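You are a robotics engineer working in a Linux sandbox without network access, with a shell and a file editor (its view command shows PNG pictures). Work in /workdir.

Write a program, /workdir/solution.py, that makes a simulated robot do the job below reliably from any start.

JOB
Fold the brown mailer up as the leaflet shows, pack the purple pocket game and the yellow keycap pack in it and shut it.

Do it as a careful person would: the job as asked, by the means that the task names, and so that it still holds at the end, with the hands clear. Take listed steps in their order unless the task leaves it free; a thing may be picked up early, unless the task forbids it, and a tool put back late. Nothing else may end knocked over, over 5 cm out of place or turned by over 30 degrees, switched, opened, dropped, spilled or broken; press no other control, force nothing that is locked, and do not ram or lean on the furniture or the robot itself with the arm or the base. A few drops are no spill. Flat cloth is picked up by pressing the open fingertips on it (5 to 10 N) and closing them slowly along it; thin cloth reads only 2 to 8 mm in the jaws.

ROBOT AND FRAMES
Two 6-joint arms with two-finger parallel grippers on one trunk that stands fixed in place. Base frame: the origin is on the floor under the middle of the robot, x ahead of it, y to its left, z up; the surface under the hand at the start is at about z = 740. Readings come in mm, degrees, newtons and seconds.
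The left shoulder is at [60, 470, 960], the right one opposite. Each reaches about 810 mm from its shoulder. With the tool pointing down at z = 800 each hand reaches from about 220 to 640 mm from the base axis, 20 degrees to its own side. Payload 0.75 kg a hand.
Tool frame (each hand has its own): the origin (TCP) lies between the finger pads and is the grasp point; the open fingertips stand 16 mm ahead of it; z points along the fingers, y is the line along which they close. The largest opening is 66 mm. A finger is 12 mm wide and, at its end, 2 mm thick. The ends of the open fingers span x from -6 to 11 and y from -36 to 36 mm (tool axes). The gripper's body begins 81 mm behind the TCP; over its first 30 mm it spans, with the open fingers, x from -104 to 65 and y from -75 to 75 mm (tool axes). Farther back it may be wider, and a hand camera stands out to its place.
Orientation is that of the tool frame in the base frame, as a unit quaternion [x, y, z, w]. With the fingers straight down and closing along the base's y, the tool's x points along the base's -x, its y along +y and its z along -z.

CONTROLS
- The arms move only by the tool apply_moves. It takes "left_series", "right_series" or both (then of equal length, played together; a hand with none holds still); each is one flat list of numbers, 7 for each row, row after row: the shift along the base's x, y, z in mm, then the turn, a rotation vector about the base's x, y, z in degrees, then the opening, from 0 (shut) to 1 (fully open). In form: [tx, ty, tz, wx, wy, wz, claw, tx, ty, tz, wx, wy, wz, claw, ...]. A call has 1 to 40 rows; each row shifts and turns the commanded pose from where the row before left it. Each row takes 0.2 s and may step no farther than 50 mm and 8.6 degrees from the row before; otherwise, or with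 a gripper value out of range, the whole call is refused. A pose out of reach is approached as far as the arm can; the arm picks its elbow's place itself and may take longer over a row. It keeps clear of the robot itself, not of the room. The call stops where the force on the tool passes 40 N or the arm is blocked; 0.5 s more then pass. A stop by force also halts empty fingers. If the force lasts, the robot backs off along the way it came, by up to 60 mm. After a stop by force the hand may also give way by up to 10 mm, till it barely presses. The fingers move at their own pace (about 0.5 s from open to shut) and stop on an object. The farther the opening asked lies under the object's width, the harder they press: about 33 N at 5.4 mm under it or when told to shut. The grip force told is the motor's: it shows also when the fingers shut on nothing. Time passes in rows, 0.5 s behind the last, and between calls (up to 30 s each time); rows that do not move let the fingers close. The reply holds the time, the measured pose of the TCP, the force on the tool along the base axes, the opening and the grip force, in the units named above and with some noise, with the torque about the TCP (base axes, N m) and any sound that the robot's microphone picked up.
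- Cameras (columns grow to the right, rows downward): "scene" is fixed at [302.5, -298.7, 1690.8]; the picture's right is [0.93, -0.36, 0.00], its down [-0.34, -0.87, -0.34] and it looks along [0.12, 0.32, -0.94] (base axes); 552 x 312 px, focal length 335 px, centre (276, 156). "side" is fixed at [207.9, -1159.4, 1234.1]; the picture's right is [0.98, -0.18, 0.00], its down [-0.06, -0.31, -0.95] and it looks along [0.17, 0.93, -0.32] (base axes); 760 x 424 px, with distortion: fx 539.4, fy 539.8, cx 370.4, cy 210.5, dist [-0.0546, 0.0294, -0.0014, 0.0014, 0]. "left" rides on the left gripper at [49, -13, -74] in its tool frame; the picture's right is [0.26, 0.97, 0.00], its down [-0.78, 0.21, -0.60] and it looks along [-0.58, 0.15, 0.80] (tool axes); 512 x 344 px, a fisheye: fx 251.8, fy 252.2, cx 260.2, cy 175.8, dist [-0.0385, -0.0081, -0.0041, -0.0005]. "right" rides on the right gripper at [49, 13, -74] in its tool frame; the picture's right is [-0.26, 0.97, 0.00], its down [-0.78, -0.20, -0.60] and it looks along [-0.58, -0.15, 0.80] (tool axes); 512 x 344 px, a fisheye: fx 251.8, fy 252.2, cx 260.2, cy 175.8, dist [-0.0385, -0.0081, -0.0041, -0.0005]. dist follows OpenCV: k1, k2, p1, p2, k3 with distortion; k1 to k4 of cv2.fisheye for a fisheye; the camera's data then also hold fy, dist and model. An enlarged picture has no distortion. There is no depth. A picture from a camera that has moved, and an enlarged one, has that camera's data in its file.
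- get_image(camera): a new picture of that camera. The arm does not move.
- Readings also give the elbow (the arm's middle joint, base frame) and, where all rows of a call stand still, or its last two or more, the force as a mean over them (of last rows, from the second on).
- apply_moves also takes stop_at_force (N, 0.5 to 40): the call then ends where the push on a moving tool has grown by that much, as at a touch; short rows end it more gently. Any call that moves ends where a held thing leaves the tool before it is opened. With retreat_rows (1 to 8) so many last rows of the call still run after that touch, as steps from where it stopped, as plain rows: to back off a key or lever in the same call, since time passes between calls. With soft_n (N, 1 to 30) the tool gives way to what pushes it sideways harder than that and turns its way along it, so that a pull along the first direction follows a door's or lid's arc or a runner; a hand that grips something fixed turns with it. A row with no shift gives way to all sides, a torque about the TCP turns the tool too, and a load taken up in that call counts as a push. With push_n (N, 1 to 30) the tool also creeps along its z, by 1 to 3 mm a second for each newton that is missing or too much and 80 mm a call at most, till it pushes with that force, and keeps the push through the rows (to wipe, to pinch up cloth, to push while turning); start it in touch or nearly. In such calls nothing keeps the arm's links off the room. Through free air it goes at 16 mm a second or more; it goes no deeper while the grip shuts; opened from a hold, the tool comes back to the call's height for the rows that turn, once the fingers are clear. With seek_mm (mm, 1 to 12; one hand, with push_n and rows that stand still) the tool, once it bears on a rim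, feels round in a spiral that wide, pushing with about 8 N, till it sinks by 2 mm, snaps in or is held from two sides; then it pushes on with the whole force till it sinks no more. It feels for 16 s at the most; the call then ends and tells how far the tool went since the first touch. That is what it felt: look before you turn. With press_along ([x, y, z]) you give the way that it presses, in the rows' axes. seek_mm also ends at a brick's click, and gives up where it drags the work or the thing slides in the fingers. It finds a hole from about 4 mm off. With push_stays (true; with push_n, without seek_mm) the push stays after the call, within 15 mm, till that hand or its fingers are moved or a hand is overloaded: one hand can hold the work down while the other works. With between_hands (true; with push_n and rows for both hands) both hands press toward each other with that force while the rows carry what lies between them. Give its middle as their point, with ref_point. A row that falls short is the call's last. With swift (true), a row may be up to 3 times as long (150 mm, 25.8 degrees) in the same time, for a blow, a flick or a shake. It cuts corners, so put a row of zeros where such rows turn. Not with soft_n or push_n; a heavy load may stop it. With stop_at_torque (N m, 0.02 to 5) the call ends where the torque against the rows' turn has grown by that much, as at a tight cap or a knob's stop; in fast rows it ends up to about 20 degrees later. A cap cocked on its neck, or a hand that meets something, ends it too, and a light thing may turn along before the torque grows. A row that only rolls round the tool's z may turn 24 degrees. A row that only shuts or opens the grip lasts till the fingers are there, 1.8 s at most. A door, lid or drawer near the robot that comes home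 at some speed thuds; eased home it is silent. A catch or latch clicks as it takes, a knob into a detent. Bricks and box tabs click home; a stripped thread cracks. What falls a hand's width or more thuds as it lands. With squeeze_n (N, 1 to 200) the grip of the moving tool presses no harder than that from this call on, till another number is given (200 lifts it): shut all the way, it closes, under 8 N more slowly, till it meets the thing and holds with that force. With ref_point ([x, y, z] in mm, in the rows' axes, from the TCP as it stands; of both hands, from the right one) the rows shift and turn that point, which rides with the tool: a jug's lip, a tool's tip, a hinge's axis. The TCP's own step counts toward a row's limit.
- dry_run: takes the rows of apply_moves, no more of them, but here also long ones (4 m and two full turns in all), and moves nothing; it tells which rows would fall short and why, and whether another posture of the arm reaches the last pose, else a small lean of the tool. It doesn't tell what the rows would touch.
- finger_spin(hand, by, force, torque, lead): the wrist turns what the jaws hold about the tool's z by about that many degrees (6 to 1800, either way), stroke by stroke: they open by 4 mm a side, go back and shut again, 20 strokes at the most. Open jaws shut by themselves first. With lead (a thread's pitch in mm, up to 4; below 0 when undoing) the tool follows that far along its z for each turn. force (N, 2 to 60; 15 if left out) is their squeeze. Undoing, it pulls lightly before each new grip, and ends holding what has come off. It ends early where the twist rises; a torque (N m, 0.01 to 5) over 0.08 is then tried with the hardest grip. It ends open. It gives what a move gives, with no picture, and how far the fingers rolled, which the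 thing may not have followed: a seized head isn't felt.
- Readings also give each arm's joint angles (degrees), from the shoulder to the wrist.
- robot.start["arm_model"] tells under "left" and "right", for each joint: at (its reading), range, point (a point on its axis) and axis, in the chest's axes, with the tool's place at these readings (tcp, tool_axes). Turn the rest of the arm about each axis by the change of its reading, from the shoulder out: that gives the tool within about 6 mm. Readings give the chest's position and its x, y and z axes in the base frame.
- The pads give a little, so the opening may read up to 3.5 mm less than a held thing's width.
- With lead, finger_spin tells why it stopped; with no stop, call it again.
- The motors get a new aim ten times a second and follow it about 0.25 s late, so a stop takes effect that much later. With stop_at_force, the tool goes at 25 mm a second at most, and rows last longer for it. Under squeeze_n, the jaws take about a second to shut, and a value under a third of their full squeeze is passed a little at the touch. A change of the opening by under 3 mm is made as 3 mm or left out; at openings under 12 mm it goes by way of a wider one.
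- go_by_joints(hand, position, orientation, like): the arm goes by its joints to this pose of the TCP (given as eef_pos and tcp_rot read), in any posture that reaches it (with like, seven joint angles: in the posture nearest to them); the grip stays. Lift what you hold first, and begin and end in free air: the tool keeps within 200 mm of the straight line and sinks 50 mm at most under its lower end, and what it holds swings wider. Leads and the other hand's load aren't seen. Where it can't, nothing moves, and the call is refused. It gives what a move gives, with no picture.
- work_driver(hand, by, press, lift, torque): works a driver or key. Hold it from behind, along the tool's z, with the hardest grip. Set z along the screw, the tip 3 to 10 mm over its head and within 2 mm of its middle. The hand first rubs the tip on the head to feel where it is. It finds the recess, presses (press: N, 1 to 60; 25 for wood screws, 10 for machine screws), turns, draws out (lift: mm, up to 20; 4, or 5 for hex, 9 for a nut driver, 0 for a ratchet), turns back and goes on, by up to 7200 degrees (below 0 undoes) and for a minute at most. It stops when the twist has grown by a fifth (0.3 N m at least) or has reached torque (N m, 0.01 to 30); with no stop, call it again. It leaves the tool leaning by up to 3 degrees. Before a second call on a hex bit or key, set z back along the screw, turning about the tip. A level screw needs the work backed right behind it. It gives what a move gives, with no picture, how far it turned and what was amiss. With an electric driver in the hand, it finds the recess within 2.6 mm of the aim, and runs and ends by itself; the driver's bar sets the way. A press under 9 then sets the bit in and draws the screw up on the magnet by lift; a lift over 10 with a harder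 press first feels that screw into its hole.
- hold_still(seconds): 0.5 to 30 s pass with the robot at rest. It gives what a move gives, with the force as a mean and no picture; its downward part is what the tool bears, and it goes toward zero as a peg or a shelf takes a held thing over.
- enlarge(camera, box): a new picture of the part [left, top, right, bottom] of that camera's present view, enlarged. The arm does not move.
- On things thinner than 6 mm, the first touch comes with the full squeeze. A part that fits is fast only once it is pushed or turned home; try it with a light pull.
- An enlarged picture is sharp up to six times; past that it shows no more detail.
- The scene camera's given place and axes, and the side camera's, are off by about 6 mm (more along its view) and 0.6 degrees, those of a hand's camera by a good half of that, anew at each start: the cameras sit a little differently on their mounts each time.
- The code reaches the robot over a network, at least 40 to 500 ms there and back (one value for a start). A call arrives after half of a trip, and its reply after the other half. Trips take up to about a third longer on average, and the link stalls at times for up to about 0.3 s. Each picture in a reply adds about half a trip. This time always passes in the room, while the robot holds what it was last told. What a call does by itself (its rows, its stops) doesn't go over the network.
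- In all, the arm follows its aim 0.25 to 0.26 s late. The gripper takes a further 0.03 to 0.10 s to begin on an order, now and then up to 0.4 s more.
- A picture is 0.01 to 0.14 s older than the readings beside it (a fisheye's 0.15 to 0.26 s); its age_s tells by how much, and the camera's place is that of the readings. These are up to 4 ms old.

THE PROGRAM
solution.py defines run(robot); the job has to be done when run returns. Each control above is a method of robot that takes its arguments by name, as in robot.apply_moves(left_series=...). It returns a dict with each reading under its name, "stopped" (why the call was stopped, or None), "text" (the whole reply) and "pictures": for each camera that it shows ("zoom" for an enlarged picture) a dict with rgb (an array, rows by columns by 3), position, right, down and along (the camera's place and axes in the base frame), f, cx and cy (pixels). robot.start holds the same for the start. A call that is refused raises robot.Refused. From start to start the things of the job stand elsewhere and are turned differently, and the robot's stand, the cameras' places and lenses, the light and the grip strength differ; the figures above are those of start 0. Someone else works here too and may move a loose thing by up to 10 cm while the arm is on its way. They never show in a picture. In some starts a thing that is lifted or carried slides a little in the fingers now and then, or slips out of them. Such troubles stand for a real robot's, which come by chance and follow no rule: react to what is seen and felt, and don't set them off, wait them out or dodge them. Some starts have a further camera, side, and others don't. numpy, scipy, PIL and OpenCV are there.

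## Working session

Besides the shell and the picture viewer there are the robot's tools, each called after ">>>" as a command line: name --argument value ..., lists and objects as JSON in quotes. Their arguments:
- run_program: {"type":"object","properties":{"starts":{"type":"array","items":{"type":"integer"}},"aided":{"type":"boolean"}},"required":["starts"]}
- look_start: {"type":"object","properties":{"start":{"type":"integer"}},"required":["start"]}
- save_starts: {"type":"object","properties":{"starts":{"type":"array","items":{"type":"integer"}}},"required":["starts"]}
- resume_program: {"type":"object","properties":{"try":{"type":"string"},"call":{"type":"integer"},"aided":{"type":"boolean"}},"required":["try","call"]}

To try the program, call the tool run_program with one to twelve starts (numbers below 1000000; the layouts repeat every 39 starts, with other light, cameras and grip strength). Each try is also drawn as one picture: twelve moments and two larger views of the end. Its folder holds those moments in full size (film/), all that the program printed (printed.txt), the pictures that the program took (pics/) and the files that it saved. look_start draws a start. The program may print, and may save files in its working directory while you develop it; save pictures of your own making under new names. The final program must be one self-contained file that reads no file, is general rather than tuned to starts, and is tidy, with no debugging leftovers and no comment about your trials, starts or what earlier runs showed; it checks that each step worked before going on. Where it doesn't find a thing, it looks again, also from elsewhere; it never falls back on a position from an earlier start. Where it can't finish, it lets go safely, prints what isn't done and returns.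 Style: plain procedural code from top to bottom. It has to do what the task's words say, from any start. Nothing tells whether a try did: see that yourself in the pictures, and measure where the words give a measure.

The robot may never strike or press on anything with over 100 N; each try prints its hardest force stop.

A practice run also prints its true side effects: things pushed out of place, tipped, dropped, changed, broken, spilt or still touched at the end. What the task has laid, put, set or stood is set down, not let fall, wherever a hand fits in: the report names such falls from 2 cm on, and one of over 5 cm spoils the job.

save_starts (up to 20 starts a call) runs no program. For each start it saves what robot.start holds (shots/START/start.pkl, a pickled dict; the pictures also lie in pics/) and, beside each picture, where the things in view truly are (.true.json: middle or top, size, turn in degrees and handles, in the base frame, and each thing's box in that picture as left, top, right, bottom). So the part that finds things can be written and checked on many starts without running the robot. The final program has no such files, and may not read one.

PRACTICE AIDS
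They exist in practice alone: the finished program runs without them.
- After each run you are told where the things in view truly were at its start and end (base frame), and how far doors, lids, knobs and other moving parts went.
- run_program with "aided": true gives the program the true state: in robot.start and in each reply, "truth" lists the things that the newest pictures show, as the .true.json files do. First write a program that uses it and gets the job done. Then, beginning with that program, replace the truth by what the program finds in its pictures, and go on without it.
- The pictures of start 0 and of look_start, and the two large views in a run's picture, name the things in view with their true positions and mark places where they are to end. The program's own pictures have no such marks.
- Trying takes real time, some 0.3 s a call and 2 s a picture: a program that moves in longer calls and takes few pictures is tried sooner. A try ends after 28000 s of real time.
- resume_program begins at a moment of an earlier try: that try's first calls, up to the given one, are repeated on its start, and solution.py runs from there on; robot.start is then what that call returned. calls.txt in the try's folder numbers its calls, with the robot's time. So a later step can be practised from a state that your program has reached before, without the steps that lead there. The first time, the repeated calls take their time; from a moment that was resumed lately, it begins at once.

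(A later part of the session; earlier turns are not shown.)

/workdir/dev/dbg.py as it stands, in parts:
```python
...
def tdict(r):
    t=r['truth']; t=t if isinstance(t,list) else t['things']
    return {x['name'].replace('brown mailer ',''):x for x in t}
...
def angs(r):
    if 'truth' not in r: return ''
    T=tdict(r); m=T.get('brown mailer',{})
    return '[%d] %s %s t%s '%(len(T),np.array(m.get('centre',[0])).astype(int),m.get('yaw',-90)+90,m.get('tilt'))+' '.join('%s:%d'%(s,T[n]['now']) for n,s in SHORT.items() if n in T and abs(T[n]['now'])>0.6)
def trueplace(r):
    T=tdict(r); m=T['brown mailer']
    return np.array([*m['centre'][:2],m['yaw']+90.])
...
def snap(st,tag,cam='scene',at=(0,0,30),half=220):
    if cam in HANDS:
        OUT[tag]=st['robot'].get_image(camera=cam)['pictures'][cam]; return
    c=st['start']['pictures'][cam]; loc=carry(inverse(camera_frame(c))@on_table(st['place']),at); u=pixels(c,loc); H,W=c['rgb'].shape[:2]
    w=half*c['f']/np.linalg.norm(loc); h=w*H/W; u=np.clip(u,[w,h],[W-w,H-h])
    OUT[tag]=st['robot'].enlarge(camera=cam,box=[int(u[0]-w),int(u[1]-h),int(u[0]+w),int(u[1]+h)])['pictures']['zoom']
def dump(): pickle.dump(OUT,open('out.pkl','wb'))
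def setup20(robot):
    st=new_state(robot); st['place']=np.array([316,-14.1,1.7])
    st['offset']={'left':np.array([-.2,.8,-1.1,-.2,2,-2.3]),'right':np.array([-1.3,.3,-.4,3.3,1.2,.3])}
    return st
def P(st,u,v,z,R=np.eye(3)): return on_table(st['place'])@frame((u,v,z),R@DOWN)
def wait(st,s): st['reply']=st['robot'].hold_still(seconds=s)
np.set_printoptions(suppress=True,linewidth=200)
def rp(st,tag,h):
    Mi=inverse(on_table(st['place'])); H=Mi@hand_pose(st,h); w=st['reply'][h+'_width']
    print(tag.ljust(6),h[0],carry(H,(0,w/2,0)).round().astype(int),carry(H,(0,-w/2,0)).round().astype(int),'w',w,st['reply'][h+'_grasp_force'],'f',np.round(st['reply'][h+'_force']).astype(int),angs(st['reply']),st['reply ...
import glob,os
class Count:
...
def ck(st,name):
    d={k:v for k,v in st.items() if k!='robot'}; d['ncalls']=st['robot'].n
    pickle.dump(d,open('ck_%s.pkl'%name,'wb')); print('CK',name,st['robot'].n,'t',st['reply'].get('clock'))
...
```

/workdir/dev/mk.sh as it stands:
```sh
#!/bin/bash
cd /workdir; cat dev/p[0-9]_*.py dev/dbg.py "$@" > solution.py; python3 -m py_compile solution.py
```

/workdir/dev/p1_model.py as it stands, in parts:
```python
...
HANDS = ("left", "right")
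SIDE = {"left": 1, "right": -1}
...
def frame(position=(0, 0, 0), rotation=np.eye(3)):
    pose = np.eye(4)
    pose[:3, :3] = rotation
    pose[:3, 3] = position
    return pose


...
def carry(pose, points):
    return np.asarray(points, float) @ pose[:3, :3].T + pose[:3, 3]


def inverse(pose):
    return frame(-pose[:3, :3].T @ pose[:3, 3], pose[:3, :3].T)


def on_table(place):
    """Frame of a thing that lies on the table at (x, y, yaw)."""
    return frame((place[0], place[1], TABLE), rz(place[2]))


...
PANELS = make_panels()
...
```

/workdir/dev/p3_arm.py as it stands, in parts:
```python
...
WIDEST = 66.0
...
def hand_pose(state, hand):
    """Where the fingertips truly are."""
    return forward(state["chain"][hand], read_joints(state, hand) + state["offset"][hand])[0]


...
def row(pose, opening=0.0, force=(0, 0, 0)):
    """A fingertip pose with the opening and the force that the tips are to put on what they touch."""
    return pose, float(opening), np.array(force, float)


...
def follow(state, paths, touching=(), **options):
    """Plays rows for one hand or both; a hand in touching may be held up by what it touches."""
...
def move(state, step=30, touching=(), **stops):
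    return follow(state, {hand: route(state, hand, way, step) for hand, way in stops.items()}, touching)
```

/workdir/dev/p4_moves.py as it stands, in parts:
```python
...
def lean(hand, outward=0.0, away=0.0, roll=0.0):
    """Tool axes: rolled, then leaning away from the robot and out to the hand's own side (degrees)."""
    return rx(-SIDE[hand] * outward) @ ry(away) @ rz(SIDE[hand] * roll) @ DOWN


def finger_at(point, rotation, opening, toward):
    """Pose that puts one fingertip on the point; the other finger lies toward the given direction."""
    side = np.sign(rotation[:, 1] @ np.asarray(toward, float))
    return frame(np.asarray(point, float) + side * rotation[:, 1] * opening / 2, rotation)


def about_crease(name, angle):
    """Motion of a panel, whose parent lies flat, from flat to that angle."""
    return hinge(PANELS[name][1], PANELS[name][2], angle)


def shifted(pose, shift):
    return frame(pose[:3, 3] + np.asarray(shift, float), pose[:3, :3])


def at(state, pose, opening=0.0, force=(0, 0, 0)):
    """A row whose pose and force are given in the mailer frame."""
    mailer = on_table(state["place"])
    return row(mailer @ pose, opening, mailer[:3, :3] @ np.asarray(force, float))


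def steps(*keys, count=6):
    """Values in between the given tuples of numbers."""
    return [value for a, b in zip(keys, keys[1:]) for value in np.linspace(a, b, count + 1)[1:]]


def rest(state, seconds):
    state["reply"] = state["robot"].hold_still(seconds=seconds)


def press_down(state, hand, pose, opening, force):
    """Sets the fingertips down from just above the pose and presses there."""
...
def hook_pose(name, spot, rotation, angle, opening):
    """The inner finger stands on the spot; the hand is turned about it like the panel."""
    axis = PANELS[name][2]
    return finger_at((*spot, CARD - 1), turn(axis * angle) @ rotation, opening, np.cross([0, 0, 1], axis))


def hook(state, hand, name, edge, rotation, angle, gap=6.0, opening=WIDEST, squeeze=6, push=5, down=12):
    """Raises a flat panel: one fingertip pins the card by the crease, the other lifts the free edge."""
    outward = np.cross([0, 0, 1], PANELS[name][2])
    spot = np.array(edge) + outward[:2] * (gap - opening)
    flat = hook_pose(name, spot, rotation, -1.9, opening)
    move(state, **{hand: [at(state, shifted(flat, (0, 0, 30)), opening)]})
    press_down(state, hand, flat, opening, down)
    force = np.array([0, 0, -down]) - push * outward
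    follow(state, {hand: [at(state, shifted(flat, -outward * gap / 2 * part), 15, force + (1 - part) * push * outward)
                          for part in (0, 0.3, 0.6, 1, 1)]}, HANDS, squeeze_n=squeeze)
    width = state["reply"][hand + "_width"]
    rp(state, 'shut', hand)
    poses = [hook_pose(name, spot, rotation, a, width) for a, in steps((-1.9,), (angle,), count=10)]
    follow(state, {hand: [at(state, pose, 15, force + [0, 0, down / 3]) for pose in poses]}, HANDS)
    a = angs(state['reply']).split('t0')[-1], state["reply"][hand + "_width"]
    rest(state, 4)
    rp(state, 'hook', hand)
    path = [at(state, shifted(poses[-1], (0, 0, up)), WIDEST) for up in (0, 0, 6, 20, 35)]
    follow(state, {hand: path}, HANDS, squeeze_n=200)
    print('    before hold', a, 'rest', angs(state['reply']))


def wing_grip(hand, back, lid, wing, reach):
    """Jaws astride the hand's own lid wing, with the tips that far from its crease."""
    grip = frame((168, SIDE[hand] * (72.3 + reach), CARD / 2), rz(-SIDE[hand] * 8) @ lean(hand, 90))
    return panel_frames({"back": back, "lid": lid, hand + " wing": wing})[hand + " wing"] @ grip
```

```bash
cd /workdir/dev; cat > e10.py <<'EOF'
def run(robot):
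    robot=Count(robot); st=setup20(robot); p=lambda *a: P(st,*a)
    try:
        move(st,left=[row(p(0,420,260))],right=[row(p(0,-420,260))]); robot.get_image(camera='scene')
        for h,o in (HANDS,HANDS[::-1]):
            s=SIDE[h]; H=frame((0,-s*110,2),lean(o,33,0,90))
            move(st,**{o:[at(st,shifted(H,(0,-s*60,150)),60),at(st,shifted(H,(0,0,30)),60)]}); press_down(st,o,H,60,20)
            for n,u,e,l,kw in ((('wing',171,119.5,-15,dict(squeeze=10,down=18,push=3)),('back ear',76,127.7,-15,dict(squeeze=8,down=15,push=3)),('front ear',-76,127.7,0,dict(squeeze=8,down=15,push=3)),('inner',0,201.7,0,dict(squeeze=10,down=18,push=3))) if s>0 else
              (('wing',171,119.5,0,dict(squeeze=8,down=15,push=6)),('back ear',76,127.7,0,dict(squeeze=10,down=18,push=0)),('front ear',-76,127.7,0,dict(squeeze=6,down=12,push=6)),('inner',0,201.7,0,dict(squeeze=8,down=15,push=6)))):
                move(st,**{h:[at(st,frame((u,s*(e-27),110),lean(h,0,l)),66)]})
                print(h,n,l,kw); hook(st,h,h+' '+n,(u,s*e),lean(h,0,l),42,**kw); st['place']=trueplace(st['reply']); 
                move(st,**{h:[at(st,frame((u,s*(e-27),110),lean(h,0,l)),66)]})
            move(st,**{h:[row(p(0,s*420,260))],o:[at(st,shifted(H,(0,-s*30,100)),60),row(p(0,-s*420,260))]})
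    finally: dump()
EOF
python3 - <<'EOF'
s=open('p4_moves.py').read()
s=s.replace("""    a = angs(state['reply']).split('t0')[-1], state["reply"][hand + "_width"]
""","""    now = lambda: tdict(state['reply'])[name.replace('wing', 'lid wing').replace('inner', 'inner wall')]['now']
    a = now(), state["reply"][hand + "_width"]
""").replace("""print('    before hold', a, 'rest', angs(state['reply']))""","""print('    before hold', a, 'rest', now())""")
open('p4_moves.py','w').write(s)
s=open('dbg.py').read()
s=s.replace("""def rp(st,tag,h):""","""def rp(st,tag,h,short=False):""").replace(""",angs(st['reply']),st['reply']['stopped'] or '')""",""",'' if short else angs(st['reply']),st['reply']['stopped'] or '')""")
open('dbg.py','w').write(s)
EOF
sed -i "s/rp(state, '\(shut\|hook\)', hand)/rp(state, '\1', hand, True)/" p4_moves.py
cd /workdir; bash dev/mk.sh dev/e10.py
```

```text
(no output)
```

>>> run_program --starts '[20]' --aided true

```text
start 20: the program ran to its end; ended at 198 s after 72 calls; force stops 3, the hardest at 54 N; side effects: none; picture: runs/022_start20/film.png
truly, at the start (base frame, mm): brown mailer middle [316.0, -14.0, 741.0], turned -88.0 degrees; purple pocket game middle [437.0, 232.0, 748.0], turned 35.0 degrees; brown mailer inside top [320.0, -14.0, 743.0], turned -88.0 degrees; yellow keycap pack middle [402.0, -379.0, 748.0], turned -41.0 degrees; brown mailer left outer wall middle [313.0, 98.0, 741.0], turned to -0.0 degrees (shut 90.0, open 0.0); brown mailer left wall top middle [312.0, 130.0, 741.0], turned to 0.0 degrees (shut 90.0, open 0.0); brown mailer left inner wall middle [311.0, 161.0, 741.0], turned to 0.0 degrees (shut 90.0, open 0.0); brown mailer left back ear middle [392.0, 91.0, 741.0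], turned to 0.0 degrees (shut 90.0, open 0.0); brown mailer right inner wall middle [321.0, -189.0, 741.0], turned to 0.0 degrees (shut 90.0, open 0.0); brown mailer left front ear middle [233.0, 86.0, 741.0], turned to -0.0 degrees (shut 90.0, open 0.0); brown mailer right wall top middle [320.0, -158.0, 741.0], turned to 0.0 degrees (shut 90.0, open 0.0); brown mailer right back ear middle [399.0, -115.0, 741.0], turned to 0.0 degrees (shut 90.0, open 0.0); brown mailer back wall middle [397.0, -12.0, 741.0], turned to -0.0 degrees (shut 90.0, open 0.0); brown mailer left lid wing middle [474.0, 83.0, 741.0], turned to 0.0 degrees (shut 90.0, open 0.0); brown mailer right outer wall middle [319.0, -126.0, 741.0], turned to -0.0 degrees (shut 90.0, open 0.0); brown mailer right lid wing middle [480.0, -102.0, 741.0], turned to 0.0 degrees (shut 90.0, open 0.0)
truly, at the end (base frame, mm): brown mailer middle [327.0, -25.0, 742.0], turned -88.0 degrees; purple pocket game middle [437.0, 232.0, 748.0], turned 35.0 degrees; brown mailer inside top [331.0, -25.0, 743.0], turned -88.0 degrees; yellow keycap pack middle [402.0, -379.0, 748.0], turned -41.0 degrees; brown mailer left inner wall middle [322.0, 150.0, 747.0], turned to 10.8 degrees (shut 90.0, open 0.0); brown mailer right inner wall middle [332.0, -200.0, 742.0], turned to 0.4 degrees (shut 90.0, open 0.0); brown mailer left wall top middle [323.0, 119.0, 742.0], turned to 0.6 degrees (shut 90.0, open 0.0); brown mailer right wall top middle [331.0, -169.0, 742.0], turned to -0.4 degrees (shut 90.0, open 0.0); brown mailer left outer wall middle [324.0, 87.0, 742.0], turned to 0.0 degrees (shut 90.0, open 0.0); brown mailer right outer wall middle [330.0, -137.0, 742.0], turned to 0.0 degrees (shut 90.0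, open 0.0); brown mailer left back ear middle [403.0, 78.0, 751.0], turned to 24.8 degrees (shut 90.0, open 0.0); brown mailer left front ear middle [244.0, 76.0, 744.0], turned to 6.0 degrees (shut 90.0, open 0.0); brown mailer right back ear middle [409.0, -124.0, 750.0], turned to 20.5 degrees (shut 90.0, open 0.0); brown mailer right front ear middle [250.0, -129.0, 747.0], turned to 14.5 degrees (shut 90.0, open 0.0)
truly, parts that move: brown mailer left outer wall turns from 90 (shut) to 0 (open) degrees: -0 at the start, -0.8 to 0.1 on the way, 0 at the end; brown mailer left wall top turns from 90 (shut) to 0 (open) degrees: 0 at the start, -3.2 to 0.6 on the way, 0.6 at the end; brown mailer left inner wall turns from 90 (shut) to 0 (open) degrees: 0 at the start, 0 to 10.8 on the way, 10.8 at the end; brown mailer left back ear turns from 90 (shut) to 0 (open) degrees: 0 at the start, 0 to 49.7 on the way, 24.8 at the end; brown mailer right inner wall turns from 90 (shut) to 0 (open) degrees: 0 at the start, -0.1 to 0.5 on the way, 0.4 at the end; brown mailer left front ear turns from 90 (shut) to 0 (open) degrees: -0 at the start, -0 to 20.1 on the way, 6 at the end; brown mailer right wall top turns from 90 (shut) to 0 (open) degrees: 0 at the start, -0.4 to 0.7 on the way, -0.4 at the end; brown mailer right back ear turns from 90 (shut) to 0 (open) degrees: 0 at the start, 0 to 46.1 on the way, 20.5 at the end
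left wing -15 {'squeeze': 10, 'down': 18, 'push': 3}
shut   l [169 120   1] [169  61   2] w 59.5 7.9 f [ 4  7 18]  
hook   l [153  78  13] [151  66   6] w 13.9 0.1 f [0 0 2]  
    before hold (9.8, 25.1) rest 9.9
left back ear -15 {'squeeze': 8, 'down': 15, 'push': 3}
shut   l [ 74 127   1] [75 67  3] w 60.4 6.5 f [ 3  5 16]  
hook   l [ 75 109  37] [73 65  4] w 54.5 6.2 f [ 0  7 10]  
    before hold (49.5, 54.5) rest 24.9
left front ear 0 {'squeeze': 8, 'down': 15, 'push': 3}
shut   l [-78 126  -1] [-78  70   2] w 55.5 1.2 f [0 3 7]  
hook   l [-78 122  16] [-78  71   2] w 53.4 7.1 f [-6 17 16]  
    before hold (19.9, 53.4) rest 5.9
left inner 0 {'squeeze': 10, 'down': 18, 'push': 3}
shut   l [ -2 198   1] [ -2 156   2] w 42.2 7.8 f [ 0 13 20]  
hook   l [ -3 150  13] [ -3 138   3] w 16.1 0.1 f [-2  6  3]  
    before hold (6.0, 20.1) rest 10.3
right wing 0 {'squeeze': 8, 'down': 15, 'push': 6}
shut   r [172 -58   0] [ 173 -119   -1] w 61.8 6.5 f [  9 -12  17]  
hook   r [168 -54   3] [ 171 -105   32] w 58.0 6.5 f [14 -2  6]  
    before hold (41.4, 57.8) rest 19.6
right back ear 0 {'squeeze': 10, 'down': 18, 'push': 0}
shut   r [ 73 -71   1] [  73 -128   -1] w 56.4 8.6 f [ 1  1 12]  
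hook   r [ 80 -80   4] [  80 -112   32] w 42.2 8.8 f [-2 -8 13]  
    before hold (46.1, 47.1) rest 20.6
right front ear 0 {'squeeze': 6, 'down': 12, 'push': 6}
shut   r [-77 -71   1] [ -78 -125    0] w 54.9 4.5 f [  4 -13  14]  
hook   r [-78 -68   2] [ -78 -117   26] w 54.0 5.9 f [ -5 -27  19]  
    before hold (33.7, 53.8) rest 14.5
right inner 0 {'squeeze': 8, 'down': 15, 'push': 6}
shut   r [  -1 -147    2] [   0 -194    1] w 47.3 7.1 f [  4 -13  14]  
hook   r [  -9 -135    2] [  -8 -146   12] w 15.6 0.3 f [ 0 -1  3]  
    before hold (0.5, 15.8) rest 0.4
```

```bash
cd /workdir; cut -c1-230 runs/022_start20/calls.txt | grep -n -i -E "stop|force" | head; cut -c1-150 runs/022_start20/calls.txt | sed -n 1,30p
```

```text
1 3.2 s apply_moves
2 3.2 s get_image
3 8.2 s apply_moves
4 11.3 s apply_moves
5 15.3 s apply_moves
6 17.1 s apply_moves
7 20.0 s apply_moves
8 22.2 s apply_moves
9 25.4 s apply_moves
10 29.9 s hold_still
11 32.2 s apply_moves
12 35.1 s apply_moves
13 37.0 s apply_moves
14 38.8 s apply_moves
15 41.8 s apply_moves
16 43.9 s apply_moves
17 47.1 s apply_moves
18 51.7 s hold_still
19 53.8 s apply_moves
20 56.4 s apply_moves
21 58.8 s apply_moves
22 60.5 s apply_moves
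23 62.7 s apply_moves
24 63.7 s apply_moves
25 65.2 s apply_moves
26 69.8 s hold_still
27 72.0 s apply_moves
28 74.5 s apply_moves
29 76.5 s apply_moves
30 78.3 s apply_moves
```

View /workdir/runs/022_start20/film.png

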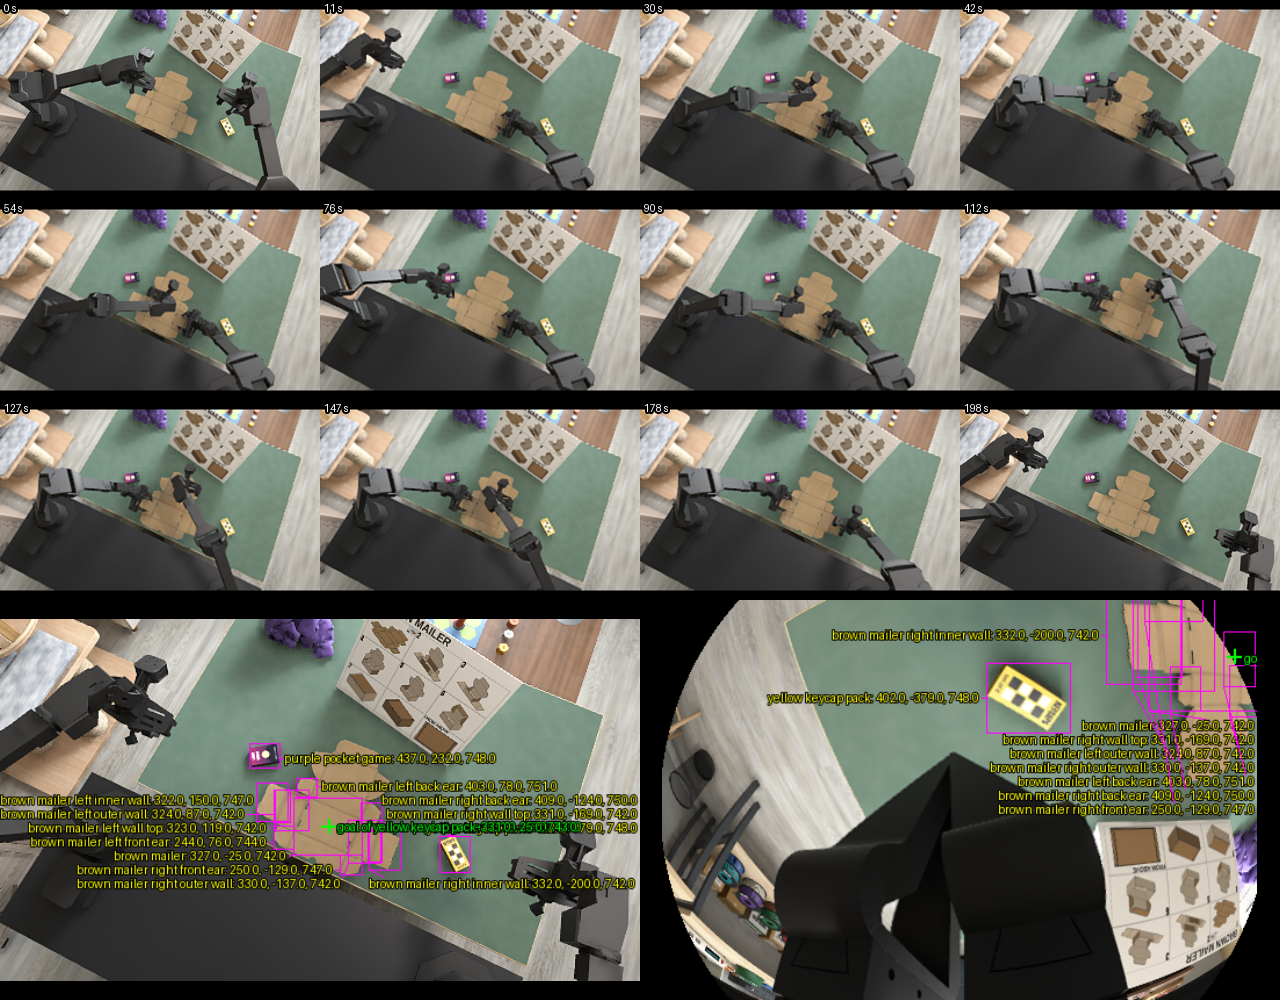

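```bash
cd /workdir/dev; cat > e11.py <<'EOF'
def now(st,name): return tdict(st['reply'])[name.replace('wing','lid wing').replace('inner','inner wall')]['now']
def tipB(st,h,outward):
    H=inverse(on_table(st['place']))@hand_pose(st,h); w=st['reply'][h+'_width']; sg=np.sign(H[:3,1]@outward)
    return carry(H,(0,sg*w/2,0)).round(1)
def lift(st,h,o,H,name,edge,R,angle=38,P=9,N=5,gap=4,w=50):
    out=np.cross([0,0,1],PANELS[name][2]); e=np.array([*edge,0.5])
    B=lambda pt: finger_at(pt,R,w,-out)
    move(st,**{h:[at(st,shifted(B(e+out*gap),(0,0,30)),w)]}); press_down(st,h,B(e+out*gap),w,12); log=[tipB(st,h,out)]
    hold=lambda f: at(st,H,60,f*out+[0,0,-20])
    follow(st,{h:[at(st,B(e+out*gap*(1-k)),w,-out*P*k+[0,0,-12+(12-N)*k]) for k in (.25,.5,.75,1,1)],o:[hold(P*.6*k) for k in (.25,.5,.75,1,1)]},HANDS); log.append(tipB(st,h,out))
    def arc(a,n=0):
        T=about_crease(name,a); return at(st,B(carry(T,e)),w,-P*.8*T[:3,:3]@out+[0,0,-n])
    follow(st,{h:[arc(0,N/2)]+[arc(a) for a, in steps((0,),(angle,),count=10)]},HANDS); log.append(tipB(st,h,out)); a1=now(st,name)
    rest(st,4); a2=now(st,name)
    pt=carry(about_crease(name,angle),e)
    follow(st,{h:[at(st,B(pt+out*d+[0,0,d*.4]),w) for d in (0,3,8,15,25)],o:[hold(0)]},HANDS)
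    print(h[0],name,*log,a1,a2,'rest',now(st,name),trueplace(st['reply']),st['reply']['stopped'] or '')
def run(robot):
    robot=Count(robot); st=setup20(robot); p=lambda *a: P(st,*a)
    try:
        move(st,left=[row(p(0,420,260))],right=[row(p(0,-420,260))]); robot.get_image(camera='scene')
        for h,o in (HANDS,HANDS[::-1]):
            s=SIDE[h]; H=frame((0,-s*110,2),lean(o,33,0,90))
            move(st,**{o:[at(st,shifted(H,(0,-s*60,150)),60),at(st,shifted(H,(0,0,30)),60)]}); press_down(st,o,H,60,20)
            for n,u,e,l,kw in ((('wing',171,119.5,30,{}),('back ear',76,127.7,10,{}),('inner',0,201.7,30,{})) if s>0 else
              (('wing',171,119.5,45,{}),('back ear',76,127.7,20,dict(P=7,N=3)),('inner',0,201.7,10,{}))):
                move(st,**{h:[at(st,frame((u,s*(e-27),110),lean(h,l)),50)]})
                lift(st,h,o,H,h+' '+n,(u,s*e),lean(h,l),**kw)
                move(st,**{h:[at(st,frame((u,s*(e),110),lean(h,l)),50)]})
            move(st,**{h:[row(p(0,s*420,260))],o:[at(st,shifted(H,(0,-s*30,100)),60),row(p(0,-s*420,260))]})
    finally: dump()
EOF
cd /workdir; bash dev/mk.sh dev/e11.py
```

```text
(no output)
```

>>> run_program --starts '[20]' --aided true

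```text
start 20: the program ran to its end; ended at 156 s after 56 calls; force stops 1, the hardest at 43 N; side effects: none; picture: runs/023_start20/film.png
truly, at the start (base frame, mm): brown mailer middle [316.0, -14.0, 741.0], turned -88.0 degrees; purple pocket game middle [437.0, 232.0, 748.0], turned 35.0 degrees; brown mailer inside top [320.0, -14.0, 743.0], turned -88.0 degrees; yellow keycap pack middle [402.0, -379.0, 748.0], turned -41.0 degrees; brown mailer left outer wall middle [313.0, 98.0, 741.0], turned to -0.0 degrees (shut 90.0, open 0.0); brown mailer left wall top middle [312.0, 130.0, 741.0], turned to 0.0 degrees (shut 90.0, open 0.0); brown mailer left inner wall middle [311.0, 161.0, 741.0], turned to 0.0 degrees (shut 90.0, open 0.0); brown mailer left back ear middle [392.0, 91.0, 741.0], turned to 0.0 degrees (shut 90.0, open 0.0); brown mailer right inner wall middle [321.0, -189.0, 741.0], turned to 0.0 degrees (shut 90.0, open 0.0); brown mailer left front ear middle [233.0, 86.0, 741.0], turned to -0.0 degrees (shut 90.0, open 0.0); brown mailer right wall top middle [320.0, -158.0, 741.0], turned to 0.0 degrees (shut 90.0, open 0.0); brown mailer right back ear middle [399.0, -115.0, 741.0], turned to 0.0 degrees (shut 90.0, open 0.0); brown mailer back wall middle [397.0, -12.0, 741.0], turned to -0.0 degrees (shut 90.0, open 0.0); brown mailer left lid wing middle [474.0, 83.0, 741.0], turned to 0.0 degrees (shut 90.0, open 0.0); brown mailer right outer wall middle [319.0, -126.0, 741.0], turned to -0.0 degrees (shut 90.0, open 0.0); brown mailer right lid wing middle [480.0, -102.0, 741.0], turned to 0.0 degrees (shut 90.0, open 0.0)
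truly, at the end (base frame, mm): brown mailer middle [292.0, -39.0, 742.0], turned -101.0 degrees; purple pocket game middle [437.0, 232.0, 748.0], turned 35.0 degrees; brown mailer inside top [296.0, -40.0, 743.0], turned -101.0 degrees; yellow keycap pack middle [402.0, -379.0, 748.0], turned -41.0 degrees; brown mailer right inner wall middle [259.0, -212.0, 742.0], turned to -0.1 degrees (shut 90.0, open 0.0); brown mailer right wall top middle [265.0, -181.0, 742.0], turned to 0.9 degrees (shut 90.0, open 0.0); brown mailer left inner wall middle [324.0, 133.0, 742.0], turned to 0.1 degrees (shut 90.0, open 0.0); brown mailer right back ear middle [351.0, -155.0, 744.0], turned to -0.6 degrees (shut 90.0, open 0.0); brown mailer right lid wing middle [432.0, -160.0, 758.0], turned to 14.4 degrees (shut 90.0, open 0.0); brown mailer right outer wall middle [271.0, -150.0, 742.0], turned to -0.1 degrees (shut 90.0, open 0.0); brown mailer left wall top middle [319.0, 102.0, 742.0], turned to -0.1 degrees (shut 90.0, open 0.0); brown mailer left front ear middle [234.0, 76.0, 751.0], turned to 0.5 degrees (shut 90.0, open 0.0); brown mailer right front ear middle [196.0, -126.0, 751.0], turned to 0.9 degrees (shut 90.0, open 0.0); brown mailer left outer wall middle [313.0, 71.0, 742.0], turned to 0.1 degrees (shut 90.0, open 0.0)
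truly, parts that move: brown mailer left outer wall turns from 90 (shut) to 0 (open) degrees: -0 at the start, -0.2 to 7 on the way, 0.1 at the end; brown mailer left wall top turns from 90 (shut) to 0 (open) degrees: 0 at the start, -0.2 to 14.5 on the way, -0.1 at the end; brown mailer left inner wall turns from 90 (shut) to 0 (open) degrees: 0 at the start, -0.5 to 1.4 on the way, 0.1 at the end; brown mailer left back ear turns from 90 (shut) to 0 (open) degrees: 0 at the start, 0 to 3.5 on the way, 1.9 at the end; brown mailer right inner wall turns from 90 (shut) to 0 (open) degrees: 0 at the start, -0.1 to 0 on the way, -0.1 at the end; brown mailer left front ear turns from 90 (shut) to 0 (open) degrees: -0 at the start, -0 to 3.6 on the way, 0.5 at the end; brown mailer right wall top turns from 90 (shut) to 0 (open) degrees: 0 at the start, 0 to 1 on the way, 0.9 at the end; brown mailer right back ear turns from 90 (shut) to 0 (open) degrees: 0 at the start, -0.9 to 1.1 on the way, -0.6 at the end
l left wing [170.2 122.2  -0.8] [137.4  85.2   0.3] [146.9  87.6  21.8] -0.1 -0.1 rest -0.1 [325. -13.  -4.] 
l left back ear [ 75.5 132.    1.5] [57.9 97.6  2.2] [ 59.9 101.8  26.5] 0.0 0.0 rest 0.0 [325. -13.  -4.] 
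l left inner [  0.  206.1   0.4] [ -0.2 205.6   0.2] [-10.9 180.4  33. ] 0.1 0.1 rest 0.1 [322. -31.  -1.] 
r right wing [ 172.3 -123.1    2. ] [ 174.3 -119.2    1.4] [ 174.8 -116.6   21.3] 16.8 16.6 rest 8.3 [314. -38.  -2.] 
r right back ear [  76.1 -130.6    1.8] [  60.3 -104.7    1.8] [  63.5 -105.5   24. ] 1.0 1.0 rest 1.0 [289. -46. -13.] 
r right inner [  -1.8 -206.7   -0.6] [  -6.  -186.4   -0.1] [  -9.1 -178.    32.1] -0.1 -0.1 rest -0.1 [292. -47. -12.]
```

```bash
cd /workdir/dev; cat >> dbg.py <<'EOF'
def now(st,name): return tdict(st['reply'])[name.replace('wing','lid wing').replace('inner','inner wall').replace('front$','')+(' wall' if name in('front','back') else '')]['now']
def tips(st,h,outward):
    H=inverse(on_table(st['place']))@hand_pose(st,h); w=st['reply'][h+'_width']; sg=np.sign(H[:3,1]@outward)
    return ' '.join('(%.1f %.1f)'%(q@outward,q[2]) for q in (carry(H,(0,-sg*w/2,0)),carry(H,(0,sg*w/2,0))))
EOF
cat > e12.py <<'EOF'
def hook2(st,h,name,edge,R,angle=36,gap=5,w0=66,sq=8,down=16,bias=-2.6,push=0):
    out=np.cross([0,0,1],PANELS[name][2]); spot=np.array(edge)+out[:2]*(gap-w0)
    flat=hook_pose(name,spot,R,bias,w0)
    move(st,**{h:[at(st,shifted(flat,(0,0,30)),w0)]}); press_down(st,h,flat,w0,down); log=[tips(st,h,out)]
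    F=np.array([0,0,-down])-push*out
    follow(st,{h:[at(st,shifted(flat,-out*gap/2*k),15,F) for k in (0,.3,.6,1,1)]},HANDS,squeeze_n=sq); log.append(tips(st,h,out))
    w=st['reply'][h+'_width']; a0=bias
    for a1 in (6,angle):
        poses=[hook_pose(name,spot,R,a,w) for a, in steps((a0,),(a1,),count=4 if a1<10 else 8)]; a0=a1
        follow(st,{h:[at(st,p,15,F*.8) for p in poses]},HANDS); log.append(tips(st,h,out)+' %.0f'%now(st,name))
    rest(st,4)
    follow(st,{h:[at(st,shifted(poses[-1],(0,0,up)),66) for up in (0,0,6,20,35)]},HANDS,squeeze_n=200)
    print(h[0],name[-8:],*log,'rest',now(st,name),trueplace(st['reply']),st['reply']['stopped'] or '',sep='|')
def run(robot):
    robot=Count(robot); st=setup20(robot); p=lambda *a: P(st,*a)
    try:
        move(st,left=[row(p(0,420,260))],right=[row(p(0,-420,260))]); robot.get_image(camera='scene')
        for h,o in (HANDS,HANDS[::-1]):
            s=SIDE[h]
            for n,u,e,l,kw in ((('back ear',76,127.7,0,{}),('wing',171,119.5,-8,{}),('inner',0,201.7,0,{})) if s>0 else
              (('back ear',76,127.7,-15,{}),('wing',171,119.5,-15,{}),('inner',0,201.7,0,dict(sq=12,down=22)))):
                move(st,**{h:[at(st,frame((u,s*(e-27),110),lean(h,0,l)),66)]}); st['place']=trueplace(st['reply'])
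                hook2(st,h,h+' '+n,(u,s*e),lean(h,0,l),**kw)
                move(st,**{h:[at(st,frame((u,s*(e-27),110),lean(h,0,l)),66)]})
            move(st,**{h:[row(p(0,s*420,260))]})
    finally: dump()
EOF
cd /workdir; bash dev/mk.sh dev/e12.py
```

```text
(no output)
```

>>> run_program --starts '[20]' --aided true

```text
start 20: the program ran to its end; ended at 153 s after 58 calls; force stops 0; side effects: none; picture: runs/024_start20/film.png
truly, at the start (base frame, mm): brown mailer middle [316.0, -14.0, 741.0], turned -88.0 degrees; purple pocket game middle [437.0, 232.0, 748.0], turned 35.0 degrees; brown mailer inside top [320.0, -14.0, 743.0], turned -88.0 degrees; yellow keycap pack middle [402.0, -379.0, 748.0], turned -41.0 degrees; brown mailer left outer wall middle [313.0, 98.0, 741.0], turned to -0.0 degrees (shut 90.0, open 0.0); brown mailer left wall top middle [312.0, 130.0, 741.0], turned to 0.0 degrees (shut 90.0, open 0.0); brown mailer left inner wall middle [311.0, 161.0, 741.0], turned to 0.0 degrees (shut 90.0, open 0.0); brown mailer left back ear middle [392.0, 91.0, 741.0], turned to 0.0 degrees (shut 90.0, open 0.0); brown mailer right inner wall middle [321.0, -189.0, 741.0], turned to 0.0 degrees (shut 90.0, open 0.0); brown mailer left front ear middle [233.0, 86.0, 741.0], turned to -0.0 degrees (shut 90.0, open 0.0); brown mailer right wall top middle [320.0, -158.0, 741.0], turned to 0.0 degrees (shut 90.0, open 0.0); brown mailer right back ear middle [399.0, -115.0, 741.0], turned to 0.0 degrees (shut 90.0, open 0.0); brown mailer back wall middle [397.0, -12.0, 741.0], turned to -0.0 degrees (shut 90.0, open 0.0); brown mailer left lid wing middle [474.0, 83.0, 741.0], turned to 0.0 degrees (shut 90.0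, open 0.0); brown mailer right outer wall middle [319.0, -126.0, 741.0], turned to -0.0 degrees (shut 90.0, open 0.0); brown mailer right lid wing middle [480.0, -102.0, 741.0], turned to 0.0 degrees (shut 90.0, open 0.0)
truly, at the end (base frame, mm): brown mailer middle [319.0, 0.0, 742.0], turned -87.0 degrees; purple pocket game middle [437.0, 232.0, 748.0], turned 35.0 degrees; brown mailer inside top [323.0, 0.0, 743.0], turned -87.0 degrees; yellow keycap pack middle [402.0, -379.0, 748.0], turned -41.0 degrees; brown mailer left inner wall middle [311.0, 174.0, 748.0], turned to 13.4 degrees (shut 90.0, open 0.0); brown mailer left wall top middle [312.0, 143.0, 742.0], turned to 0.3 degrees (shut 90.0, open 0.0); brown mailer right inner wall middle [327.0, -174.0, 750.0], turned to 16.2 degrees (shut 90.0, open 0.0); brown mailer left outer wall middle [314.0, 111.0, 742.0], turned to -0.0 degrees (shut 90.0, open 0.0); brown mailer right wall top middle [325.0, -144.0, 742.0], turned to 0.4 degrees (shut 90.0, open 0.0); brown mailer left back ear middle [394.0, 106.0, 746.0], turned to 10.8 degrees (shut 90.0, open 0.0); brown mailer left front ear middle [235.0, 99.0, 742.0], turned to 0.1 degrees (shut 90.0, open 0.0); brown mailer right outer wall middle [324.0, -112.0, 742.0], turned to -0.1 degrees (shut 90.0, open 0.0); brown mailer left lid wing middle [475.0, 99.0, 742.0], turned to 2.8 degrees (shut 90.0, open 0.0); brown mailer right back ear middle [403.0, -99.0, 745.0], turned to 9.7 degrees (shut 90.0, open 0.0); brown mailer right front ear middle [244.0, -107.0, 742.0], turned to 0.1 degrees (shut 90.0, open 0.0)
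truly, parts that move: brown mailer left outer wall turns from 90 (shut) to 0 (open) degrees: -0 at the start, -0.1 to 0.1 on the way, -0 at the end; brown mailer left wall top turns from 90 (shut) to 0 (open) degrees: 0 at the start, 0 to 8.1 on the way, 0.3 at the end; brown mailer left inner wall turns from 90 (shut) to 0 (open) degrees: 0 at the start, -0.1 to 32.1 on the way, 13.4 at the end; brown mailer left back ear turns from 90 (shut) to 0 (open) degrees: 0 at the start, 0 to 13.4 on the way, 10.8 at the end; brown mailer right inner wall turns from 90 (shut) to 0 (open) degrees: 0 at the start, 0 to 36.9 on the way, 16.2 at the end; brown mailer left front ear turns from 90 (shut) to 0 (open) degrees: -0 at the start, -0 to 0.1 on the way, 0.1 at the end; brown mailer right wall top turns from 90 (shut) to 0 (open) degrees: 0 at the start, 0 to 3.9 on the way, 0.4 at the end; brown mailer right back ear turns from 90 (shut) to 0 (open) degrees: 0 at the start, 0 to 38.1 on the way, 9.7 at the end
l|back ear|(67.9 0.9) (133.7 -1.9)|(70.4 0.8) (129.4 -1.2)|(70.4 1.5) (128.6 8.1) 11|(75.4 2.9) (108.3 20.8) 13|rest|10.5|[316. -27.  -1.]|
l|eft wing|(61.4 1.2) (127.2 -1.3)|(63.1 1.4) (122.2 -0.8)|(62.4 1.2) (120.6 7.7) 11|(72.2 4.3) (102.2 15.3) 3|rest|2.7|[312. -31.  -2.]|
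l|ft inner|(141.6 1.6) (206.9 -1.4)|(144.2 1.1) (203.2 -1.1)|(143.8 1.3) (202.2 7.7) 6|(140.0 1.9) (187.1 34.8) 32|rest|13.4|[313. -35.  -2.]|
r|back ear|(68.5 3.3) (134.2 1.1)|(71.3 3.3) (130.6 1.3)|(70.9 2.9) (129.3 9.5) 11|(68.8 4.7) (108.2 32.3) 38|rest|9.6|[316. -15.   0.]|
r|ght wing|(60.7 2.8) (126.2 0.6)|(64.7 2.4) (124.7 0.5)|(62.8 2.9) (122.1 9.5) 11|(67.3 4.8) (108.9 28.2) 27|rest|9.6|[317.  -4.   2.]|
r|ht inner|(142.3 1.5) (207.3 -1.2)|(146.0 1.2) (204.0 -1.0)|(146.2 1.2) (203.6 8.0) 8|(140.1 1.7) (186.3 33.8) 36|rest|16.2|[319.   0.   3.]|
```

```bash
cd /workdir/dev
python3 - <<'EOF'
s=open('p4_moves.py').read()
i=s.index('def hook('); j=s.index('def wing_grip')
s=s[:i]+'''def hook(state, hand, name, edge, rotation, angle, gap=5.0):
    """Raises a flat panel: one fingertip pins the card by the crease, the other lifts the free edge."""
    outward = np.cross([0, 0, 1], PANELS[name][2])
    spot = np.array(edge) + outward[:2] * (gap - WIDEST)
    flat = hook_pose(name, spot, rotation, -2.6, WIDEST)
    move(state, **{hand: [at(state, shifted(flat, (0, 0, 30)), WIDEST)]})
    press_down(state, hand, flat, WIDEST, 18); log = [tips(state, hand, outward)]
    path = [at(state, shifted(flat, -outward * gap / 2 * part), 15, (0, 0, -18)) for part in (0, 0.3, 0.6, 1, 1)]
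    follow(state, {hand: path}, HANDS, squeeze_n=9); log += [tips(state, hand, outward)]
    width = state["reply"][hand + "_width"]
    poses = [hook_pose(name, spot, rotation, a, width) for a, in steps((-2.6,), (angle,), count=11)]
    follow(state, {hand: [at(state, pose, 15, (0, 0, -15)) for pose in poses]}, HANDS); log += [tips(state, hand, outward), now(state, name)]
    rest(state, 4)
    path = [at(state, poses[-1], WIDEST, (0, 0, -8))] * 3
    follow(state, {hand: path + [at(state, shifted(poses[-1], (0, 0, up)), WIDEST) for up in (0, 6, 20, 35)]}, HANDS, squeeze_n=200)
    print('hook', name, *log, 'rest', now(state, name), trueplace(state['reply']))


def slide(state, hand, grip, opening, goal, also=None):
    """Slides the mailer to the goal under the fingertips, which already press on it."""
    start, goal = np.array(state["place"], float), np.array(goal, float)
    reach = np.linalg.norm(goal[:2] - start[:2]) + 2.5 * abs(goal[2] - start[2])
    paths = {hand: [at(state, grip, opening, (0, 0, -7))]}
    for place in steps(start, goal, count=int(reach / 7) + 2):
        state["place"] = place
        pose = on_table(place) @ grip
        way = pose[:3, 3] - paths[hand][-1][0][:3, 3]
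        paths[hand].append(row(pose, opening, 3.5 * way / (np.linalg.norm(way) + 1e-6) + [0, 0, -7]))
        for other, (held, held_opening) in (also or {}).items():
            paths.setdefault(other, []).append(at(state, held, held_opening))
    paths[hand].append(at(state, grip, opening, (0, 0, -7)))
    return follow(state, paths, HANDS)


'''+s[j:]
open('p4_moves.py','w').write(s)
EOF
cat > e9.py <<'EOF'
def run(robot):
    robot=Count(robot); st=setup20(robot); p=lambda *a: P(st,*a)
    try:
        move(st,left=[row(p(0,420,260))],right=[row(p(0,-420,260))]); robot.get_image(camera='scene')
        h='right'; o='left'; s=-1
        H=frame((0,-s*136,2),lean(o,33,0,90))
        move(st,**{o:[at(st,shifted(H,(0,-s*60,120)),60),at(st,shifted(H,(0,0,30)),60)]}); press_down(st,o,H,60,15); rp(st,'hold',o)
        slide(st,o,H,60,(310,-65,0)); follow(st,{o:[at(st,H,60,(0,0,-15))]},HANDS); rp(st,'slid',o); st['place']=trueplace(st['reply'])
        move(st,**{h:[at(st,frame((150,s*150,150),lean(h,0,-15)),66)]})
        hook(st,h,h+' wing',(171,s*119.5),lean(h,0,-15),27,gap=6)
        ck(st,'a')
        G=lambda b,l,w,d,op,F=(0,0,0): at(st,wing_grip(h,b,l,w,d),op,F)
        move(st,15,**{h:[at(st,shifted(wing_grip(h,0,0,43,65),(0,0,20)),50),G(0,0,43,62,50)]}); 
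        follow(st,{h:[G(0,0,43,d,op) for d,op in steps((62,50),(48,58),(30,48),(22,16),count=4)]},HANDS); rp(st,'fork',h)
        follow(st,{h:[G(0,0,43,22,0)]*4},HANDS,squeeze_n=20); rp(st,'pinch',h); snap(st,'pinch','side',(100,s*50,30))
        ck(st,'b')
        for a,b in (((0,0,43),(30,0,30)),((30,0,30),(60,0,10)),((60,0,10),(90,0,0))):
            follow(st,{h:[G(*k,22,0) for k in steps(a,b)]},HANDS); rp(st,'up',h)
        snap(st,'up','side',(50,0,80)); ck(st,'c')
        slide(st,o,H,60,(385,0,0),{h:(wing_grip(h,90,0,0,22),0)}); follow(st,{o:[at(st,H,60,(0,0,-15))]},HANDS)
        rp(st,'drag',h); rp(st,'drag',o); ck(st,'d'); st['place']=trueplace(st['reply'])
        for a,b in (((90,0,0),(110,-15,0)),((110,-15,0),(130,-32,0)),((130,-32,0),(152,-52,0))):
            follow(st,{h:[G(*k,22,0) for k in steps(a,b)]},HANDS); rp(st,'over',h)
        snap(st,'over','side',(0,0,60)); wait(st,4)
        follow(st,{h:[G(*k,22,0) for k in steps((152,-52,0),(90,-25,0),count=10)]},HANDS); rp(st,'back',h)
        follow(st,{h:[G(90,-25,0,d,30) for d in (22,22,22,35,50,70)]},HANDS,squeeze_n=200); rp(st,'free',h); snap(st,'free','side',(50,0,80))
        ck(st,'e')
    finally: dump()
EOF
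cd /workdir; bash dev/mk.sh dev/e9.py
```

```text
(no output)
```

>>> run_program --starts '[20]' --aided true

```text
start 20: the program ran to its end; ended at 78 s after 31 calls; force stops 0; side effects: mailer left roll is still touched; picture: runs/025_start20/film.png
truly, at the start (base frame, mm): brown mailer middle [316.0, -14.0, 741.0], turned -88.0 degrees; purple pocket game middle [437.0, 232.0, 748.0], turned 35.0 degrees; brown mailer inside top [320.0, -14.0, 743.0], turned -88.0 degrees; yellow keycap pack middle [402.0, -379.0, 748.0], turned -41.0 degrees; brown mailer left outer wall middle [313.0, 98.0, 741.0], turned to -0.0 degrees (shut 90.0, open 0.0); brown mailer left wall top middle [312.0, 130.0, 741.0], turned to 0.0 degrees (shut 90.0, open 0.0); brown mailer left inner wall middle [311.0, 161.0, 741.0], turned to 0.0 degrees (shut 90.0, open 0.0); brown mailer left back ear middle [392.0, 91.0, 741.0], turned to 0.0 degrees (shut 90.0, open 0.0); brown mailer right inner wall middle [321.0, -189.0, 741.0], turned to 0.0 degrees (shut 90.0, open 0.0); brown mailer left front ear middle [233.0, 86.0, 741.0], turned to -0.0 degrees (shut 90.0, open 0.0); brown mailer right wall top middle [320.0, -158.0, 741.0], turned to 0.0 degrees (shut 90.0, open 0.0); brown mailer right back ear middle [399.0, -115.0, 741.0], turned to 0.0 degrees (shut 90.0, open 0.0); brown mailer back wall middle [397.0, -12.0, 741.0], turned to -0.0 degrees (shut 90.0, open 0.0); brown mailer left lid wing middle [474.0, 83.0, 741.0], turned to 0.0 degrees (shut 90.0, open 0.0); brown mailer right outer wall middle [319.0, -126.0, 741.0], turned to -0.0 degrees (shut 90.0, open 0.0); brown mailer right lid wing middle [480.0, -102.0, 741.0], turned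 to 0.0 degrees (shut 90.0, open 0.0)
truly, at the end (base frame, mm): brown mailer middle [362.0, -5.0, 742.0], turned -93.0 degrees; purple pocket game middle [437.0, 232.0, 748.0], turned 35.0 degrees; brown mailer inside top [366.0, -5.0, 743.0], turned -93.0 degrees; yellow keycap pack middle [402.0, -379.0, 748.0], turned -41.0 degrees; brown mailer left wall top middle [369.0, 139.0, 741.0], turned to -0.4 degrees (shut 90.0, open 0.0); brown mailer left inner wall middle [371.0, 170.0, 742.0], turned to 1.0 degrees (shut 90.0, open 0.0); brown mailer left outer wall middle [368.0, 107.0, 742.0], turned to -0.2 degrees (shut 90.0, open 0.0); brown mailer right lid wing middle [463.0, -103.0, 837.0], turned to 6.2 degrees (shut 90.0, open 0.0); brown mailer left back ear middle [433.0, 95.0, 765.0], turned to 1.4 degrees (shut 90.0, open 0.0); brown mailer right back ear middle [424.0, -111.0, 765.0], turned to 0.2 degrees (shut 90.0, open 0.0); brown mailer left front ear middle [288.0, 101.0, 742.0], turned to 1.3 degrees (shut 90.0, open 0.0); brown mailer left lid wing middle [473.0, 83.0, 836.0], turned to 1.2 degrees (shut 90.0, open 0.0); brown mailer right wall top middle [356.0, -149.0, 742.0], turned to -0.0 degrees (shut 90.0, open 0.0); brown mailer right inner wall middle [354.0, -180.0, 742.0], turned to -0.0 degrees (shut 90.0, open 0.0); brown mailer lid middle [469.0, -10.0, 835.0], turned to -0.4 degrees (shut 90.0, open 0.0); brown mailer right outer wall middle [357.0, -117.0, 742.0], turned to 0.1 degrees (shut 90.0, open 0.0)
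truly, parts that move: brown mailer left outer wall turns from 90 (shut) to 0 (open) degrees: -0 at the start, -0.8 to 2.5 on the way, -0.2 at the end; brown mailer left wall top turns from 90 (shut) to 0 (open) degrees: 0 at the start, -0.6 to 3.6 on the way, -0.4 at the end; brown mailer left inner wall turns from 90 (shut) to 0 (open) degrees: 0 at the start, 0 to 1 on the way, 1 at the end; brown mailer left back ear turns from 90 (shut) to 0 (open) degrees: 0 at the start, 0 to 1.7 on the way, 1.4 at the end; brown mailer right inner wall turns from 90 (shut) to 0 (open) degrees: 0 at the start, 0 to 0 on the way, -0 at the end; brown mailer left front ear turns from 90 (shut) to 0 (open) degrees: -0 at the start, -0 to 2.2 on the way, 1.3 at the end; brown mailer right wall top turns from 90 (shut) to 0 (open) degrees: 0 at the start, 0 to 0 on the way, -0 at the end; brown mailer right back ear turns from 90 (shut) to 0 (open) degrees: 0 at the start, 0 to 0.2 on the way, 0.2 at the end
hold   l [-28 135   3] [ 31 135   3] w 59.7 0.0 f [ 2 -3 13] [16] [317 -15 742] 2.0 t0 lt:1 
slid   l [-33 135   3] [ 27 134   3] w 59.1 0.1 f [-2 -2 12] [16] [307 -67 742] 0.0 t0 lt:1 
hook right wing (59.5 3.5) (124.3 1.2) (65.2 2.9) (119.2 0.9) (63.2 3.3) (108.9 26.6) 33.4 rest 14.3 [311. -66.   1.]
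CK a 13 t 37.0
fork   r [169 -85  22] [169 -96  11] w 16.3 0.0 f [-2 -2  0] [16] [311 -66 745] 1.0 t2 lfe:0 lbe:0 lo:1 lt:1 rw:21 
pinch  r [167 -85  17] [167 -87  16] w 2.1 23.0 f [0 2 1] [16] [311 -66 742] 1.0 t0 lfe:1 lbe:1 lt:1 rw:41 
CK b 17 t 46.5
up     r [146 -91  65] [147 -93  63] w 2.1 23.3 f [ 4  0 -3] [16] [305 -66 750] -1.0 t4 B:14 L:13 lfe:1 lbe:1 lo:1 lt:2 rw:25 
up     r [107 -94 104] [109 -94 103] w 2.1 23.2 f [ 2  3 -2] [16] [303 -66 749] -2.0 t3 B:48 L:9 lfe:1 lbe:1 lt:3 lw:1 rw:7 
up     r [ 53 -95 116] [ 55 -95 116] w 2.1 23.0 f [1 1 0] [16] [303 -66 746] -2.0 t1 L:8 lfe:1 lbe:1 lo:0 lt:2 lw:1 rw:-1 
CK c 21 t 53.7
drag   r [ 53 -95 117] [ 55 -95 117] w 2.1 23.4 f [2 0 0] [16] [374  -4 745] 1.0 t2 L:8 lfe:2 lbe:1 lo:2 li:1 lw:1 rw:1 
drag   l [-23 140   2] [ 35 141   2] w 58.5 0.1 f [ 8  1 12] [16] [374  -4 745] 1.0 t2 L:8 lfe:2 lbe:1 lo:2 li:1 lw:1 rw:1 
CK d 23 t 59.9
over   r [ 33 -97 114] [ 35 -97 114] w 2.1 23.5 f [ 5 -2 -1] [16] [365  -5 743] -2.0 t1 L:4 lfe:1 lbe:1 lo:1 li:1 lw:1 rw:-1 
over   r [ 17 -99 108] [ 19 -99 109] w 2.1 23.1 f [ 6 -4  2] [16] [364  -5 741] -2.0 t0 lfe:1 lbe:1 li:1 lw:1 rw:0 
over   r [  3 -98 105] [  5 -98 105] w 2.3 23.5 f [ -4 -14  14] [16] [364  -5 741] -2.0 t0 L:-9 lfe:1 lbe:1 li:1 lw:1 rw:-1 
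back   r [ 78 -97 112] [ 80 -97 111] w 2.1 23.0 f [-2 -2  0] [16] [362  -5 747] -3.0 t3 B:68 L:-3 lfe:2 lbe:1 lo:2 li:1 lw:1 rw:-3 
free   r [  63 -143  115] [  90 -142  102] w 30.0 0.0 f [ 2  1 -3] [16] [362  -5 742] -3.0 t0 lfe:1 lbe:1 li:1 lw:1 rw:6 
CK e 31 t 77.4
```

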